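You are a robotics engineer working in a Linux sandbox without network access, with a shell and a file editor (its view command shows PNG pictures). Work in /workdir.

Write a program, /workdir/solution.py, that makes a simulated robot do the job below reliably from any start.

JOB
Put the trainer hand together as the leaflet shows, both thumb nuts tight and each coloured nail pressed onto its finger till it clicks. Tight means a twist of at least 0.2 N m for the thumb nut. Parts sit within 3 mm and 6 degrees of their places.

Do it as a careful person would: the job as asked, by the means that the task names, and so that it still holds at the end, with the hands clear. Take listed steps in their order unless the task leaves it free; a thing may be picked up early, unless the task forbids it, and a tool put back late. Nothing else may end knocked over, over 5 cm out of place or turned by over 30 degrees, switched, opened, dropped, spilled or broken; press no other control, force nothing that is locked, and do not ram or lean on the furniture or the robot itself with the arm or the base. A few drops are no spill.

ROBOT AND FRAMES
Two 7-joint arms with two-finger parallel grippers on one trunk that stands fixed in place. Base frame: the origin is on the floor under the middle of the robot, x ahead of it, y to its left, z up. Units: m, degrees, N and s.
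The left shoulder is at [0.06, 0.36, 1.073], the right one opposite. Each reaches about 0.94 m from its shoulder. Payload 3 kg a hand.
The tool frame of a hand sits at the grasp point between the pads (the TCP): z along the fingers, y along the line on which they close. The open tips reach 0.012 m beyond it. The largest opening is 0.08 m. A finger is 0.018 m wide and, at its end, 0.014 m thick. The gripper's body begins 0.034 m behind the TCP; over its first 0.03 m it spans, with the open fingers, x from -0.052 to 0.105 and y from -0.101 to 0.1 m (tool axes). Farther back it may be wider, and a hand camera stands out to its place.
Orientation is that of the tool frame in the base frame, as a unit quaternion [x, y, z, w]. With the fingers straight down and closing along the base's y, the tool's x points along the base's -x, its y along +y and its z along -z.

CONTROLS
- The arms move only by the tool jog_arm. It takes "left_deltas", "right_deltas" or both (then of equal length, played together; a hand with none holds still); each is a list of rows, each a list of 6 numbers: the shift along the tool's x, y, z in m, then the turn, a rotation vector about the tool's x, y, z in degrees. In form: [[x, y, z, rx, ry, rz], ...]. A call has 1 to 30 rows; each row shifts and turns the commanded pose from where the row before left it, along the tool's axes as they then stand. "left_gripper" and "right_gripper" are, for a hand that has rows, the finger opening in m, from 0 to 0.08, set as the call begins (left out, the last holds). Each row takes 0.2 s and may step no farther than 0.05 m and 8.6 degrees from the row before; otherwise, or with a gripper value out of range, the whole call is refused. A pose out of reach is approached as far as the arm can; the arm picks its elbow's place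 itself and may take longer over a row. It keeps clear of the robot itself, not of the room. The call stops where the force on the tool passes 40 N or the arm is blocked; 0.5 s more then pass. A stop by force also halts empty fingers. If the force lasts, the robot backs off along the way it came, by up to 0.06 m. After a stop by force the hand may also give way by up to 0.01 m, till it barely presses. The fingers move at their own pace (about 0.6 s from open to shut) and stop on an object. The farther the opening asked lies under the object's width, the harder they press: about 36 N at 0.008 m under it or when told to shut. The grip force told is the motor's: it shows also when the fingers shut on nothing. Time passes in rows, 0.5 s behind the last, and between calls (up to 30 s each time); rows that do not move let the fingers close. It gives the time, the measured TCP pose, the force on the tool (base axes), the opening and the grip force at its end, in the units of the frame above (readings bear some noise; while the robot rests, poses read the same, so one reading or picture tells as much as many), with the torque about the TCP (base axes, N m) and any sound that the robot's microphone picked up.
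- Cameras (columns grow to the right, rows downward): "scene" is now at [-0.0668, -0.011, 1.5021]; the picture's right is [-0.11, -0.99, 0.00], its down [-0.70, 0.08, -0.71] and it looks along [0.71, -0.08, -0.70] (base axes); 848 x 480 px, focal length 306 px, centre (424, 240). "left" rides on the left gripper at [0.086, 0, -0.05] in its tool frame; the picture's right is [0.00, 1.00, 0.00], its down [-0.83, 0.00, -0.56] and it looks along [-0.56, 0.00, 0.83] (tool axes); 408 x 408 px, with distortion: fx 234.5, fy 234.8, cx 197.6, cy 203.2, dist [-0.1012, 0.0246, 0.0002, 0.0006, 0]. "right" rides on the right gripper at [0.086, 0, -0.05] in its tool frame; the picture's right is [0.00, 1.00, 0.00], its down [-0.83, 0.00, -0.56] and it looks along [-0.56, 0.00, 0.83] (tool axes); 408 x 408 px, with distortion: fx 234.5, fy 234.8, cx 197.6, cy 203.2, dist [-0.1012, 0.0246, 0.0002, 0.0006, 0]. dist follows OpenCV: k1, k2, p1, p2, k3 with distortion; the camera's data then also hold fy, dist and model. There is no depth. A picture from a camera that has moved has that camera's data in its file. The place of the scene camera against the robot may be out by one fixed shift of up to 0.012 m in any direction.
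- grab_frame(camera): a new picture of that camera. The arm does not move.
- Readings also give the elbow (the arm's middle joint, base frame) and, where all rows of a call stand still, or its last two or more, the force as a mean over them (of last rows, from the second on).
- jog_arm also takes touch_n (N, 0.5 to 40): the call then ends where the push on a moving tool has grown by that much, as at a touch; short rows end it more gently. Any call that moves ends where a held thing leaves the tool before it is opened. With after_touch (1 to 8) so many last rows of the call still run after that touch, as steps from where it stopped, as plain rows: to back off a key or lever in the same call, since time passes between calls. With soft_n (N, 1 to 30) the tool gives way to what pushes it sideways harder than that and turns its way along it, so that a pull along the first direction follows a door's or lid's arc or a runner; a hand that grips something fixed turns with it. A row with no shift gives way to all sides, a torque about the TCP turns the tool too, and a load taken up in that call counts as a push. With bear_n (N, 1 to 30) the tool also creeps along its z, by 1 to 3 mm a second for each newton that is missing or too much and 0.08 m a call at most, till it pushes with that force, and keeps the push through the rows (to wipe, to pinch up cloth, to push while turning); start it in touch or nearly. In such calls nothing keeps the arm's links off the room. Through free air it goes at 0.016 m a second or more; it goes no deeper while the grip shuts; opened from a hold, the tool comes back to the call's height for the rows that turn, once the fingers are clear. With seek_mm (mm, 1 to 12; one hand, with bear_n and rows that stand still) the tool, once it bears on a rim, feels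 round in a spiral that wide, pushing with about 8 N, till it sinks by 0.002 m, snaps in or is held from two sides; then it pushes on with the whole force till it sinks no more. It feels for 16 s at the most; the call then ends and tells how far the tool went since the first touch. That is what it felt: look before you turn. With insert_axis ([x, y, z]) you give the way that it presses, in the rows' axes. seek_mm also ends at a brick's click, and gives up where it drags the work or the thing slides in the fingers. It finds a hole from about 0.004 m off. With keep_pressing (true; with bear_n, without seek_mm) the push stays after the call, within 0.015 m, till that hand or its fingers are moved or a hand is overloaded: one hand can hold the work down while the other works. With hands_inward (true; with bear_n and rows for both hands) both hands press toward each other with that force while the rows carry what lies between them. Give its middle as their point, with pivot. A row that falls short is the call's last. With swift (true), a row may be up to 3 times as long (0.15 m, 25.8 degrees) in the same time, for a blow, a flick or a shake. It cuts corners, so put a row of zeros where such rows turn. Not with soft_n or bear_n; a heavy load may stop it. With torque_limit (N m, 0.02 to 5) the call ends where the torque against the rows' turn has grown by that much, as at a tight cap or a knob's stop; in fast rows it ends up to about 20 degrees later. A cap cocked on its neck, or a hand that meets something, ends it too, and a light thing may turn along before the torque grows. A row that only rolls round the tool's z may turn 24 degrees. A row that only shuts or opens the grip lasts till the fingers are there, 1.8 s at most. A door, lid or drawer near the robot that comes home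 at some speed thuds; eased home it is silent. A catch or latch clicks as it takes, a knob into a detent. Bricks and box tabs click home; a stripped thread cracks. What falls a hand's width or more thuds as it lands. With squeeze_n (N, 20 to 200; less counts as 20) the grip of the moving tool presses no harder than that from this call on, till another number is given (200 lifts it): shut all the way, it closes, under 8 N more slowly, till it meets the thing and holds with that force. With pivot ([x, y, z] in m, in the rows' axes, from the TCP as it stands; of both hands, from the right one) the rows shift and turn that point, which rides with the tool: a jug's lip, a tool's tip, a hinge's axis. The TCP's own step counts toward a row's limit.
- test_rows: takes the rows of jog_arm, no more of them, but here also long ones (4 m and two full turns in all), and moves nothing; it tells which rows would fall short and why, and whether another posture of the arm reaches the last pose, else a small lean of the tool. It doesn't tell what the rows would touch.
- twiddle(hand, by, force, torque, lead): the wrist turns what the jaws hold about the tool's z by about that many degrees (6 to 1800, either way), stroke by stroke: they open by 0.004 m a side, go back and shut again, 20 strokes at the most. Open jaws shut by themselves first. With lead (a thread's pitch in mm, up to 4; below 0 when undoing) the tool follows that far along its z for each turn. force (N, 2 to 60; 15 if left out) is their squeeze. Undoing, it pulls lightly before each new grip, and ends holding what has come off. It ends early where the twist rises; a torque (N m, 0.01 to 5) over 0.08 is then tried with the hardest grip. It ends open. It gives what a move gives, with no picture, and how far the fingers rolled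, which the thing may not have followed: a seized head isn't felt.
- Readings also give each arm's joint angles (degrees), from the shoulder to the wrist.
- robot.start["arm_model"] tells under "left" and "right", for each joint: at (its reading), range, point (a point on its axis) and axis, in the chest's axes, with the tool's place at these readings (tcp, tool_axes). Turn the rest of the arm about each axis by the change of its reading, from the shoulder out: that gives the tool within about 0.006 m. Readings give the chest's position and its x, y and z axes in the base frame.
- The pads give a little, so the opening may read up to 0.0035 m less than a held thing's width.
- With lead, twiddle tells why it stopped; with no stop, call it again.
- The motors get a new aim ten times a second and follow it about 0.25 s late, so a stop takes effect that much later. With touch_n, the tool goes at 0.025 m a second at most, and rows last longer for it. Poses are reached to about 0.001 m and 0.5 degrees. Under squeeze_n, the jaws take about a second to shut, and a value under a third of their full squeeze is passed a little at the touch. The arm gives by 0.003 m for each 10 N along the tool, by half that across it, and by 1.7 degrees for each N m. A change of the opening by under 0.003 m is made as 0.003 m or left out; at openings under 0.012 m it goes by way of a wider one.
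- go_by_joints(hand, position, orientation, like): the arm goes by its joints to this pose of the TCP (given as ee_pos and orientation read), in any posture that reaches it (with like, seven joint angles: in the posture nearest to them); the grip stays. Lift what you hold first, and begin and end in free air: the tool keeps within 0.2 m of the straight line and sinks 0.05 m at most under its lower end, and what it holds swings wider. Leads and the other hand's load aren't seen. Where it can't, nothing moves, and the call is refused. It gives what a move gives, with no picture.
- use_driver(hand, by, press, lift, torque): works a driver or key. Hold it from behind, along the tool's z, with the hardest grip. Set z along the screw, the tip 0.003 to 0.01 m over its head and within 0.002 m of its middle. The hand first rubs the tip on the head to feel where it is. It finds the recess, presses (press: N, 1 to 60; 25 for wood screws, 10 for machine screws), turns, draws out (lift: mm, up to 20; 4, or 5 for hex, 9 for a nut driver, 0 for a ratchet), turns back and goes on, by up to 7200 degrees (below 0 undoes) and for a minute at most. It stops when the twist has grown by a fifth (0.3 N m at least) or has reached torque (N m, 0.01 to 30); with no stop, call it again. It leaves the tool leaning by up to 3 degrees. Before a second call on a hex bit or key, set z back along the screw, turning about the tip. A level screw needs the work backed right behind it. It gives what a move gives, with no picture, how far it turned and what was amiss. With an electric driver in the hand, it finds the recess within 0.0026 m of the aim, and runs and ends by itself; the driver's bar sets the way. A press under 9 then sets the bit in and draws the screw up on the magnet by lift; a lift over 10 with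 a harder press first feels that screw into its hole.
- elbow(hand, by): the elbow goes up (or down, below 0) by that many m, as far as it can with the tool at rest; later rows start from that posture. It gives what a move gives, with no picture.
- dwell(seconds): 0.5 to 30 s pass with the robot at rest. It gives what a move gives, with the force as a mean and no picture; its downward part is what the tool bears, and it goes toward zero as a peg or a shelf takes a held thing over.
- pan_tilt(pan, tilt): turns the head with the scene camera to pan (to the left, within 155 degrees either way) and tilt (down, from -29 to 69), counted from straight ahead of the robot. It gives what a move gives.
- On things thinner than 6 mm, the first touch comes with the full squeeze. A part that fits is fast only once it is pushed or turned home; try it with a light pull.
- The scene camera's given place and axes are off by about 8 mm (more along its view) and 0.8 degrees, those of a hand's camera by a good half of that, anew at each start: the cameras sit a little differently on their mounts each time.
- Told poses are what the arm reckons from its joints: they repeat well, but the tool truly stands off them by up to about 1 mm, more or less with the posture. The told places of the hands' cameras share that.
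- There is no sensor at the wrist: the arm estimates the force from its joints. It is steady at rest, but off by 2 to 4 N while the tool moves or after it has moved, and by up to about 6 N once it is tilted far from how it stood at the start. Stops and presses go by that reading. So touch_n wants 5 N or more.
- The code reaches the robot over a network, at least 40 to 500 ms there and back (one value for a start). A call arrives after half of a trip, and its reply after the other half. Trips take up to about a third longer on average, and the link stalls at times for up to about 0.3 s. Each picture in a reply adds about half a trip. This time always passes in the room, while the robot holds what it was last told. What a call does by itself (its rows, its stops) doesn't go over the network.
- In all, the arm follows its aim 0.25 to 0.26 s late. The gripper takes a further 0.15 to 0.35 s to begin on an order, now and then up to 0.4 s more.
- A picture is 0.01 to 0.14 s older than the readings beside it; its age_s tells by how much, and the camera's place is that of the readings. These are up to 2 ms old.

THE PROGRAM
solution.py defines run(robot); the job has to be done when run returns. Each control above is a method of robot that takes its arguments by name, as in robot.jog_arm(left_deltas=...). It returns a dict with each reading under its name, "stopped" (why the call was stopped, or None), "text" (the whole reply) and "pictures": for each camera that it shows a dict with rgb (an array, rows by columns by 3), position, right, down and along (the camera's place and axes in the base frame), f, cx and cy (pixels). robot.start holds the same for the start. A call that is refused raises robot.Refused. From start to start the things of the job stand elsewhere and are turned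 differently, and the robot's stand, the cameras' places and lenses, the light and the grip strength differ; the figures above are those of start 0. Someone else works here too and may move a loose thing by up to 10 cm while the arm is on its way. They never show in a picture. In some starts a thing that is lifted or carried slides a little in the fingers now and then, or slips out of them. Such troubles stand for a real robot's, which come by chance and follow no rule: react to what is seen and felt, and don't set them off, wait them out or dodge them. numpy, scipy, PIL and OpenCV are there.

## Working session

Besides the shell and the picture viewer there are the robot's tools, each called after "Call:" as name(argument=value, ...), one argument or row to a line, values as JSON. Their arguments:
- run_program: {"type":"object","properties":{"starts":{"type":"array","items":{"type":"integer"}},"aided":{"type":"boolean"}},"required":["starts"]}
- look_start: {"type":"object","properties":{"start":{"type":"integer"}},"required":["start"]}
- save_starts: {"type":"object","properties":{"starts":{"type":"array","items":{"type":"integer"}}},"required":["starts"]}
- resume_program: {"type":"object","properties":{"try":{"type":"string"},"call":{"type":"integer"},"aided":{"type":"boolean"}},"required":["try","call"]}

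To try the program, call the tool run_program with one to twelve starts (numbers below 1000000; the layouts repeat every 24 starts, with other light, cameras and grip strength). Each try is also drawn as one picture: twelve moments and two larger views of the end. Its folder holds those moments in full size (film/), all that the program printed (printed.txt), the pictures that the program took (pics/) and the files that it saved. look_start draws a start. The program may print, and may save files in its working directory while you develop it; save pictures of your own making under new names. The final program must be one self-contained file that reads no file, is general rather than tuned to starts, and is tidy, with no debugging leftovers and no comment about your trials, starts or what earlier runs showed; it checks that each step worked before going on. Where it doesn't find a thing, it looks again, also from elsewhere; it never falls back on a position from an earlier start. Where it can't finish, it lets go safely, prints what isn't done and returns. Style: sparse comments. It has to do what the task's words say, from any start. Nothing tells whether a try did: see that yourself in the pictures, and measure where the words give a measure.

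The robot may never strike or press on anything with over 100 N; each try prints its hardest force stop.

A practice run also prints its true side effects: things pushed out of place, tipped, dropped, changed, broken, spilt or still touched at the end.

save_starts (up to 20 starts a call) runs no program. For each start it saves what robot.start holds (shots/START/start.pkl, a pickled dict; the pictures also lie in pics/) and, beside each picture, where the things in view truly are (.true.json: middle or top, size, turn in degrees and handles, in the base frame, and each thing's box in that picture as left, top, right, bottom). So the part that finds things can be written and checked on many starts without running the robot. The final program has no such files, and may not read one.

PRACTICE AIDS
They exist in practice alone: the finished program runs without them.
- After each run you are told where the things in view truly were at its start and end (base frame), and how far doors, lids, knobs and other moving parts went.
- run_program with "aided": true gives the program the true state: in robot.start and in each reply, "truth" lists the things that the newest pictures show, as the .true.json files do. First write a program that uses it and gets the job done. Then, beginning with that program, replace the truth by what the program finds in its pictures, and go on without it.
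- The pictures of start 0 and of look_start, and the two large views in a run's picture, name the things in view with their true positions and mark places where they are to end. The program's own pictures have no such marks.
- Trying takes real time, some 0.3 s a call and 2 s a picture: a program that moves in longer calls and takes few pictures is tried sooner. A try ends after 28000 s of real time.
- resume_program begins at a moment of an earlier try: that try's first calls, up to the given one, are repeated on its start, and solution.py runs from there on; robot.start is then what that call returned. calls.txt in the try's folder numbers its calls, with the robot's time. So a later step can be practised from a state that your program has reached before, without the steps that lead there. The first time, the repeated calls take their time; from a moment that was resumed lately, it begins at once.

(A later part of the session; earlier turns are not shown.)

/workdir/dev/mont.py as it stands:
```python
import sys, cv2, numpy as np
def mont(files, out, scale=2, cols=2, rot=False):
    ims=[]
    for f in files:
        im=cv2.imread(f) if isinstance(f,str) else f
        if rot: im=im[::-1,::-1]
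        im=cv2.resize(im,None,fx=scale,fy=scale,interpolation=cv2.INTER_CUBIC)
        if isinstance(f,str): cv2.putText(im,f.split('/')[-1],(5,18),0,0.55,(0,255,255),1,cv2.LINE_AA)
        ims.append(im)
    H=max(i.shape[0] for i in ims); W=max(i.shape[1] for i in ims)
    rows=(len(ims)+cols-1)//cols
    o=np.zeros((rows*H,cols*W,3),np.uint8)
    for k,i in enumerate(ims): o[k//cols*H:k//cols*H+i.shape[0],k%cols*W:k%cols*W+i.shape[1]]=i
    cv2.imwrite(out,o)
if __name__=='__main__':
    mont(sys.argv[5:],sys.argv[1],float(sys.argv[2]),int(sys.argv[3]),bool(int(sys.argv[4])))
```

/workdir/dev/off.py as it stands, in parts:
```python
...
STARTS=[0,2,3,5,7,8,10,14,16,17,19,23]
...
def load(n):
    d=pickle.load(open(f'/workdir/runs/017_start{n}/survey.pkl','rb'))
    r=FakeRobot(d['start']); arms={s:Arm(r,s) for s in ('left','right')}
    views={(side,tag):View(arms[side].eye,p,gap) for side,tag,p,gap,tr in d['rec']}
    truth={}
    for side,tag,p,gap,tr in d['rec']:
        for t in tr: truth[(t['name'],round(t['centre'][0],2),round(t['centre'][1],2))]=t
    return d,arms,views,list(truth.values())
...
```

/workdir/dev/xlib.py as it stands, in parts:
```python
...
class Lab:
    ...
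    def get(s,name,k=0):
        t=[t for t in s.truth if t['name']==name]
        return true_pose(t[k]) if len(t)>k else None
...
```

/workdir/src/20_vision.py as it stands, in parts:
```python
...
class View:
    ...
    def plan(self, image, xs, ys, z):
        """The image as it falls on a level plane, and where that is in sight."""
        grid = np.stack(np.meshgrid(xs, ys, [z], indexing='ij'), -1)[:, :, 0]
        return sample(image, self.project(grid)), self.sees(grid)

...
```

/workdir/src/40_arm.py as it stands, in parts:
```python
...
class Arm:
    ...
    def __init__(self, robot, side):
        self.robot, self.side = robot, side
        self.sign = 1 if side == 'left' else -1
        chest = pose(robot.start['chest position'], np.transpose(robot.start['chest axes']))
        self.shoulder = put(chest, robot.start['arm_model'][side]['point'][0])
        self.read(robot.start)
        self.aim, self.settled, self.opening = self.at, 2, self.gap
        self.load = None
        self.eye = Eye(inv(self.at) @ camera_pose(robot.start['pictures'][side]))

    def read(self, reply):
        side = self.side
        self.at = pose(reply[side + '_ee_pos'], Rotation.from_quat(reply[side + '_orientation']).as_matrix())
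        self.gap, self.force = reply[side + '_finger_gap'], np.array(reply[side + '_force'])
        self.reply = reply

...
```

View /workdir/tmp/plan.png

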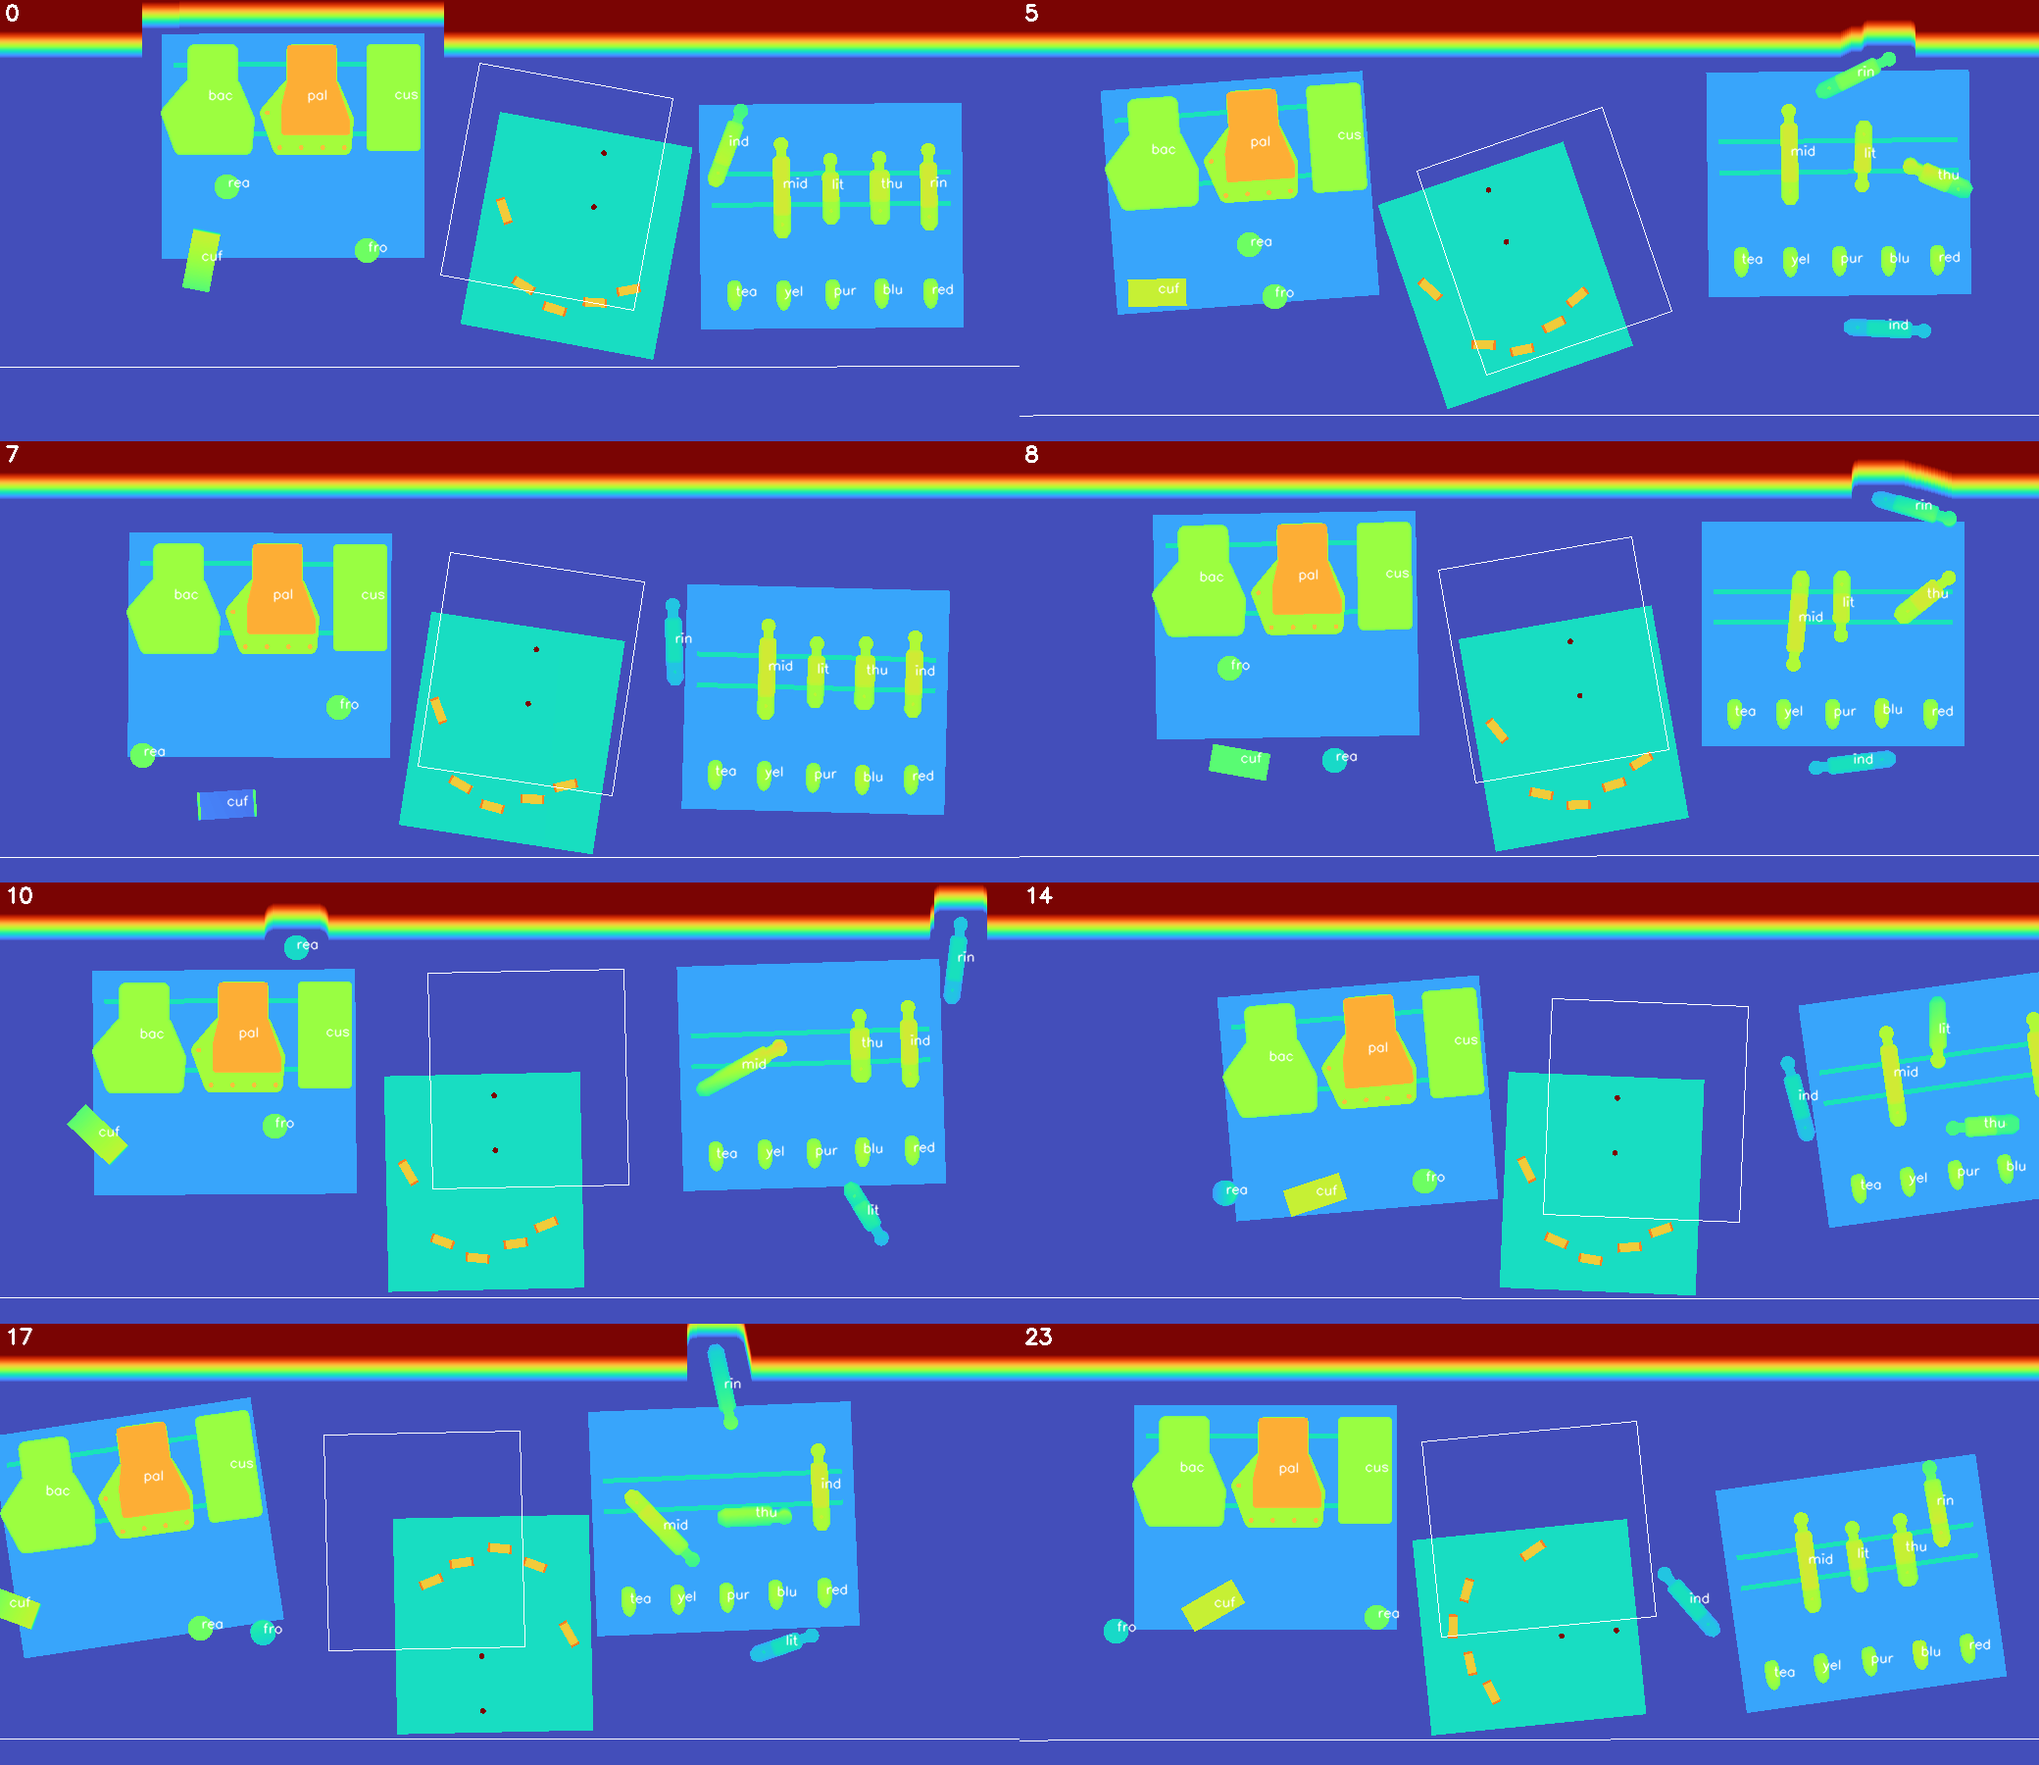

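```bash
cd /workdir && cat > dev/t12.py <<'EOF'
import json,glob,numpy as np
for n in range(24):
    T={}
    for f in glob.glob(f'/workdir/shots/{n}/pics/*.true.json'):
        j=json.load(open(f)); j=j if isinstance(j,list) else j.get('things',j)
        for t in j: T[t['name'],tuple(np.round(t['centre'],2))]=t
    out=[]
    for t in T.values():
        c=np.array(t['centre']); sh=np.array([.06,.36*np.sign(c[1])]); d=c[:2]-sh; h=np.hypot(*d)
        if h>.795 and 'base' not in t['name']:
            ang=(t['yaw']-90-np.degrees(np.arctan2(d[1],d[0]))+90)%180-90
            out.append('%s x%.3f y%.2f h%.3f a%.0f t%d'%(t['name'].replace('trainer ','').replace('hand ',''),c[0],c[1],h,ang if 'fing' in t['name'] or t['name']=='trainer thumb' else 0,t['tilt']))
    print(n,len(T),' | '.join(out))
print({t['name'] for t in T.values()})
EOF
python3 dev/t12.py
cat > dev/t13.py <<'EOF'
exec(open('/workdir/dev/off.py').read())
ims=[]
for n,side in ((0,'left'),(5,'right'),(8,'right'),(10,'right'),(10,'left'),(17,'right')):
    d,arms,views,truth=load(n); ims.append(views[side,'B'].raw[...,::-1].copy())
mont(ims,'/workdir/tmp/m.png',1.5,3,True)
EOF
python3 dev/t13.py
```

```text
0 16 cushion x0.880 y0.12 h0.855 a0 t0 | palm x0.878 y0.21 h0.832 a0 t0 | back x0.878 y0.31 h0.820 a0 t0
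1 16 medium finger x0.877 y-0.29 h0.820 a-84 t0
2 16 
3 16 
4 16 
5 16 cushion x0.839 y0.20 h0.796 a0 t0 | medium finger x0.903 y-0.33 h0.843 a-66 t0
6 16 cushion x0.837 y0.17 h0.801 a0 t0
7 16 
8 16 cushion x0.842 y0.15 h0.810 a0 t0 | medium finger x0.910 y-0.39 h0.851 a75 t17
9 16 
10 16 medium finger x0.900 y-0.46 h0.845 a-0 t0 | thumb nut x0.913 y0.22 h0.865 a0 t0
11 16 
12 16 long finger x0.861 y-0.36 h0.801 a-2 t6
13 16 medium finger x0.851 y-0.13 h0.825 a-72 t0
14 16 cushion x0.816 y0.08 h0.807 a0 t0
15 16 
16 16 cushion x0.830 y0.16 h0.795 a0 t0
17 16 medium finger x0.914 y-0.22 h0.866 a2 t7
18 16 medium finger x0.833 y-0.13 h0.806 a-17 t0
19 16 short finger x0.848 y-0.25 h0.796 a24 t7
20 16 thumb x0.857 y-0.46 h0.803 a20 t6
21 16 
22 16 cushion x0.831 y0.16 h0.796 a0 t0 | medium finger x0.886 y-0.34 h0.826 a-73 t0
23 16 
{'red trainer nail', 'trainer thumb', 'purple trainer nail', 'trainer hand base', 'trainer long finger', 'trainer palm', 'trainer hand back', 'wrist cuff', 'trainer medium finger', 'trainer short finger', 'thumb nut', 'hand cushion', 'teal trainer nail', 'yellow trainer nail'}
```

View /workdir/tmp/m.png

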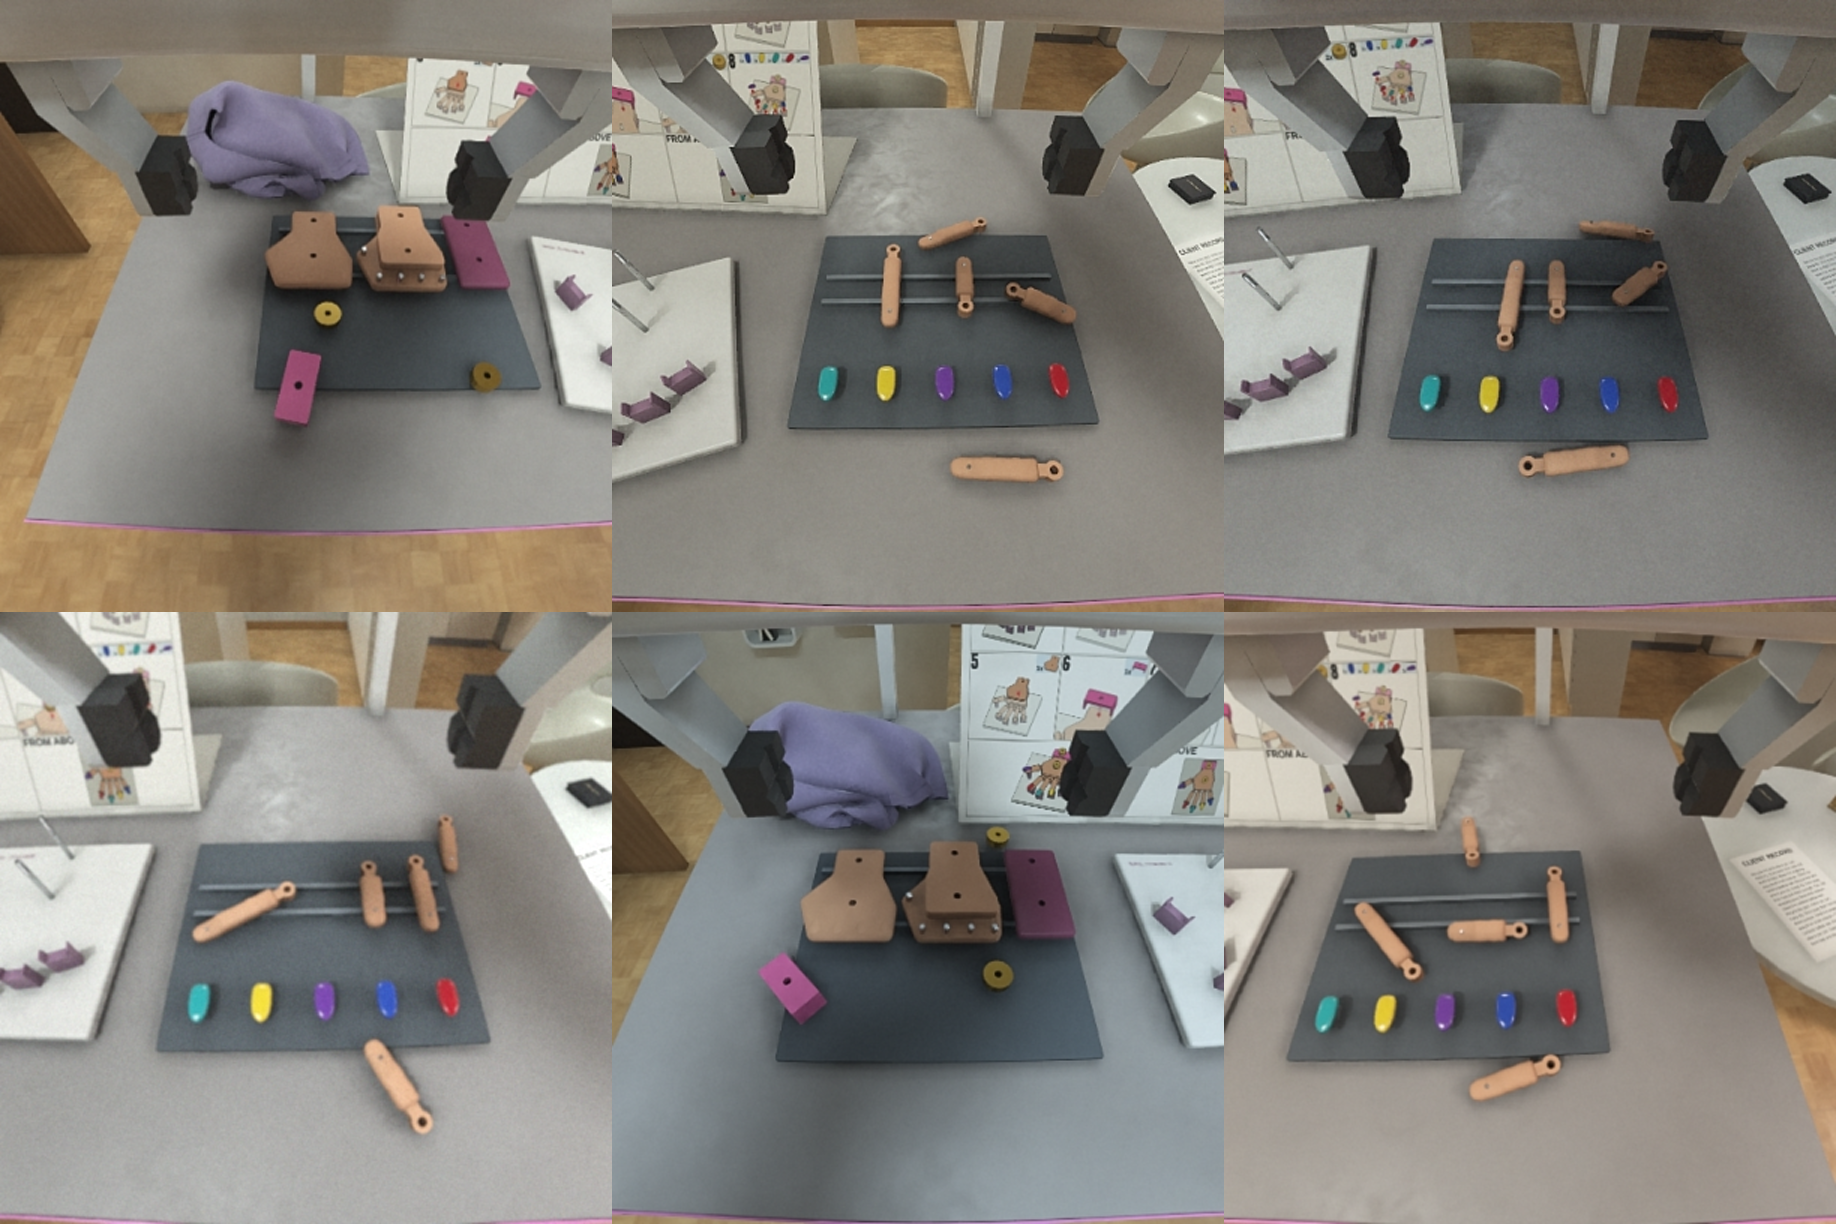

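```bash
cd /workdir && cat > dev/t13.py <<'EOF'
exec(open('/workdir/dev/off.py').read())
ims=[]
xs=np.arange(1.1,.8,-.002); ys=np.arange(.55,-.55,-.002)
for n in STARTS:
    d,arms,views,truth=load(n); a,_=views['left','A'].plan(views['left','A'].raw,xs,ys,.74); b,_=views['left','B'].plan(views['left','B'].raw,xs,ys,.74)
    im=np.where((ys>.19)[None,:,None],b,a)[...,::-1].copy()
    for x in (.9,.95,1.0):
        im[int(round((1.1-x)/.002)),::4]=(0,0,255)
    cv2.putText(im,str(n),(5,20),0,.6,(0,255,255),2); ims.append(im)
mont(ims,'/workdir/tmp/m.png',1.2,3)
print(d['start']['arm_model']['left'])
EOF
python3 dev/t13.py
```

```text
{'at': [15.55, 18.5, 7.79, 99.96, -2.82, 61.72, 24.26], 'range': [[-164.0, 164.0], [-99.0, 99.0], [-164.0, 164.0], [6.0, 174.0], [-164.0, 164.0], [-33.0, 179.0], [-209.0, 119.0]], 'point': [[0.06, 0.36, 0.0], [0.06, 0.36, 0.0], [0.1566, 0.3331, 0.2997], [0.2283, 0.3016, 0.2737], [0.5738, 0.1502, 0.1644], [0.5738, 0.1502, 0.1644], [0.654, 0.114, 0.0574]], 'axis': [[0.0, 0.0, -1.0], [0.2682, 0.9634, 0.0], [-0.3057, 0.0851, -0.9483], [0.3895, 0.92, -0.043], [-0.8028, 0.362, 0.4737], [0.4112, 0.9115, 0.0004], [-0.0002, -0.0003, 1.0]], 'slides': [False, False, False, False, False, False, False], 'tcp': [0.6541, 0.1141, -0.0426], 'tool_axes': [[-1.0, 0.0004, -0.0002], [0.0004, 1.0, 0.0003], [0.0002, 0.0003, -1.0]]}
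```

View /workdir/tmp/m.png

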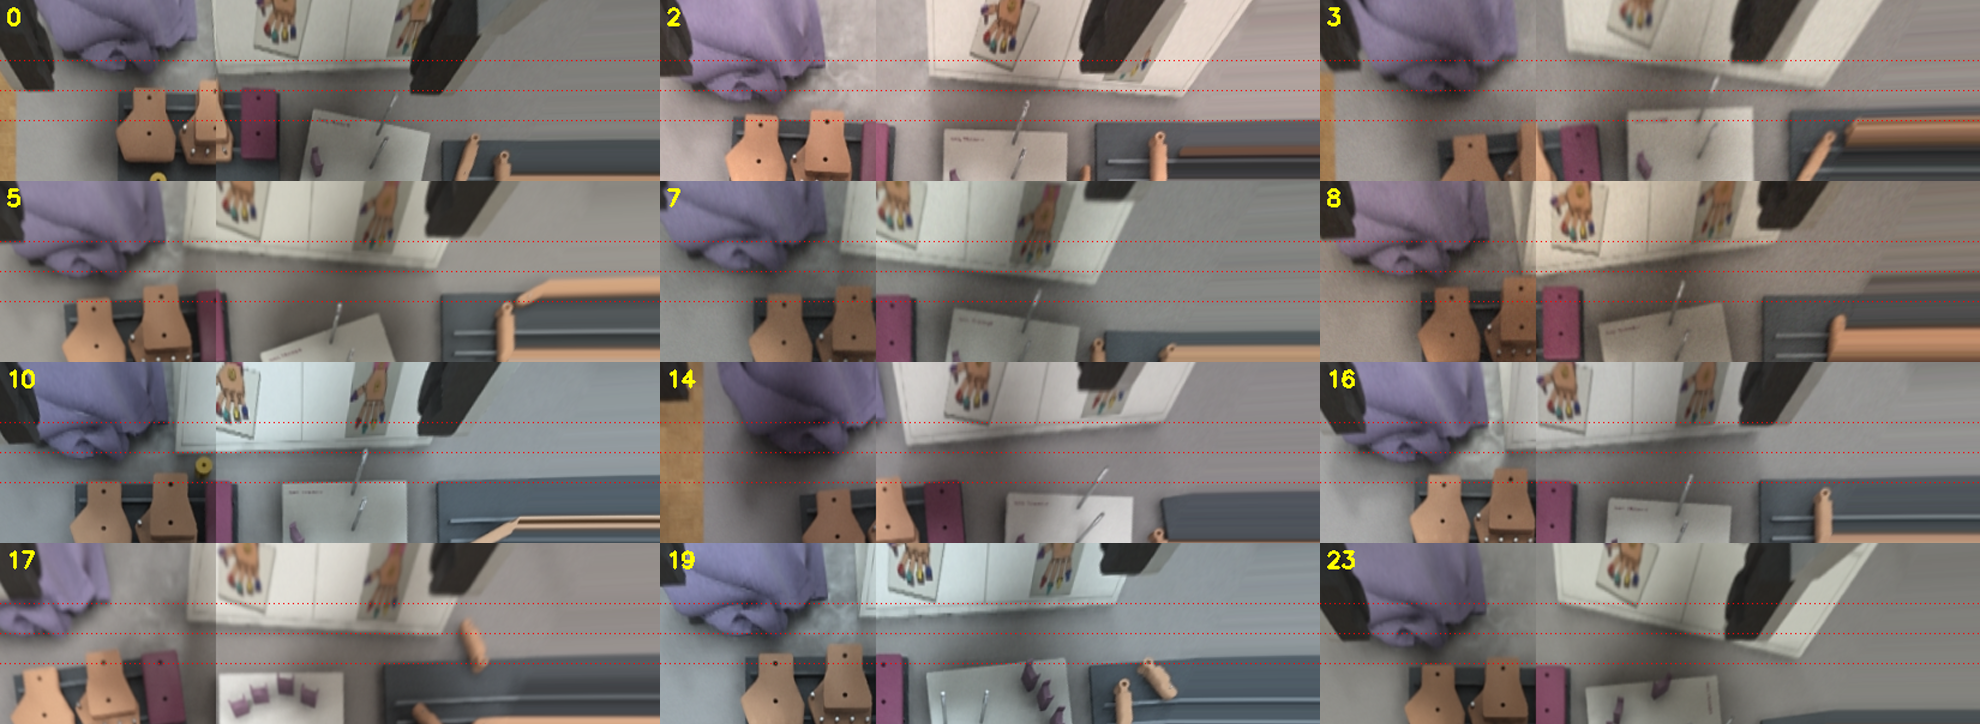

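```bash
cd /workdir && ls runs/017_start2 runs/017_start2/pics | head -40; head -12 runs/017_start2/calls.txt | cut -c1-200; python3 - <<'EOF'
import pickle,numpy as np
for n in [0,2,3,5,7,8,10,14,16,17,19,23]:
    d=pickle.load(open(f'/workdir/runs/017_start{n}/survey.pkl','rb'))
    print(n,{k:(np.round(v[2],4).tolist(),round(float(v[3]),1),round(float(v[4]),1)) for k,v in d['touch'].items()})
print(d['rec'][0][4][0]); print(d['start'].keys())
EOF
cat dev/e10.py | head -40
```

```text
runs/017_start2:
calls.txt
film
film.png
pics
printed.txt
solution.py
survey.pkl

runs/017_start2/pics:
000_left.json
000_left.png
000_right.json
000_right.png
000_scene.json
000_scene.png
003_left.json
003_left.png
006_left.json
006_left.png
008_left.json
008_left.png
011_left.json
011_left.png
013_left.json
013_left.png
016_left.json
016_left.png
018_left.json
018_left.png
021_left.json
021_left.png
031_right.json
031_right.png
034_right.json
034_right.png
036_right.json
036_right.png
039_right.json
039_right.png
1 1.5 s jog_arm
2 3.1 s jog_arm
3 3.4 s grab_frame
4 5.5 s jog_arm
5 5.8 s grab_frame
6 8.1 s jog_arm
7 8.4 s grab_frame
8 11.0 s jog_arm
9 11.3 s grab_frame
10 14.1 s jog_arm
11 14.4 s grab_frame
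12 17.1 s jog_arm
0 {'left': ([0.7518, 0.7518], 0.3, 6.8), 'right': ([0.7523, 0.7522], -1.3, 6.1)}
2 {'left': ([0.7524, 0.7523], 0.5, 7.2), 'right': ([0.7536, 0.7536], -0.1, 6.5)}
3 {'left': ([0.7527, 0.7527], 0.3, 5.3), 'right': ([0.7529, 0.7529], 1.5, 6.1)}
5 {'left': ([0.7521, 0.7521], 0.1, 7.0), 'right': ([0.7525, 0.7524], 2.1, 6.7)}
7 {'left': ([0.7524, 0.7523], -0.3, 6.6), 'right': ([0.752, 0.7519], 0.4, 7.3)}
8 {'left': ([0.7525, 0.7524], 0.4, 5.4), 'right': ([0.7521, 0.752], -0.4, 6.5)}
10 {'left': ([0.7525, 0.7525], 2.4, 7.3), 'right': ([0.7525, 0.7524], -0.3, 6.5)}
14 {'left': ([0.7526, 0.7525], 0.4, 7.2), 'right': ([0.7525, 0.7525], -1.2, 6.0)}
16 {'left': ([0.7525, 0.7524], 0.3, 7.1), 'right': ([0.7523, 0.7522], -1.2, 6.3)}
17 {'left': ([0.7525, 0.7524], -1.7, 7.9), 'right': ([0.7523, 0.7523], 1.8, 6.3)}
19 {'left': ([0.7529, 0.7528], 0.8, 5.5), 'right': ([0.7529, 0.7529], 0.3, 7.2)}
23 {'left': ([0.7525, 0.7524], 0.3, 7.0), 'right': ([0.7521, 0.7521], 0.1, 6.8)}
{'name': 'trainer hand base', 'centre': [0.77, -0.011, 0.777], 'size': [0.2, 0.22, 0.074], 'yaw': -175.0, 'tilt': 0, 'foot_top_z': [0.74, 0.814]}
dict_keys(['stopped', 'time_s', 'left_ee_pos', 'left_orientation', 'left_force', 'left_ft_torque', 'left_finger_gap', 'left_grasp_force', 'left_joint angles', 'left_elbow', 'right_ee_pos', 'right_orientation', 'right_force', 'right_ft_torque', 'right_finger_gap', 'right_grasp_force', 'right_joint angles', 'right_elbow', 'chest position', 'chest axes', 'head pan, tilt', 'truth', 'pictures', 'arm_model'])
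def run(robot):
    g=Lab(robot); a=g.L; b=g.R
    PR=flat(480,-480,1000)@DOWN; PL=flat(480,480,1000)@DOWN
    for k in range(2):
        a.call('twiddle',hand='left',by=1800,force=15,torque=.3,lead=1.0); a.aim=a.at; say(a,'twiddle'); brief(a); print(a.reply['left_ft_torque'],a.at[:3,3]); g.see('left',f'nut{k+4}'); g.tell('nut','base')
        if a.reply['stopped']: break
    a.go(raised(a.aim,.12)); a.go(PL,opening=.045)
    P=true_pose(dict(name='trainer thumb',centre=[.8095,-.31,.762],yaw=-90))
    GA=grip(26,0,14,180,0); pick(b,P,GA,.035)
    for TA in (flat(640,-7,950)@turn(X,90)@DOWN,):
        part=TA@inv(GA); GB=flat(51,0,-1.5)@turn(X,0); TB=part@GB
        print(np.round(TA,2),np.round(TB,2),b.stance(TA),a.stance(TB))
        print(robot.test_rows(right_deltas=b.rows([TA],.3,40))['text'][-200:])
        b.go(raised(b.aim,.1),TA); say(b,'A',TA); print(b.reply['right_joint angles'])
        pre=TB@pose((0,0,-.08)); a.go(pre); say(a,'pre',pre); print(a.reply['left_joint angles']); g.see('left','h0')
        print(robot.test_rows(left_deltas=a.rows([TB],.02))['text'][-200:])
        a.go(TB,step=.01,touch_n=10); say(a,'B',TB); say(b,'A',TA); g.see('left','h1')
        a.set_jaws(0); say(a,'B shut',TB); say(b,'A',TA); b.set_jaws(.04); b.go(TA@pose((0,0,-.08))); say(a,'B',TB); g.see('right','h2'); g.tell('trainer thumb')
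        b.go(PR); say(b,'park',PR)
        T=flat(600,180,800)@DOWN; a.go(raised(T,.1)); say(a,'down',raised(T,.1)); print(a.reply['left_joint angles'])
```

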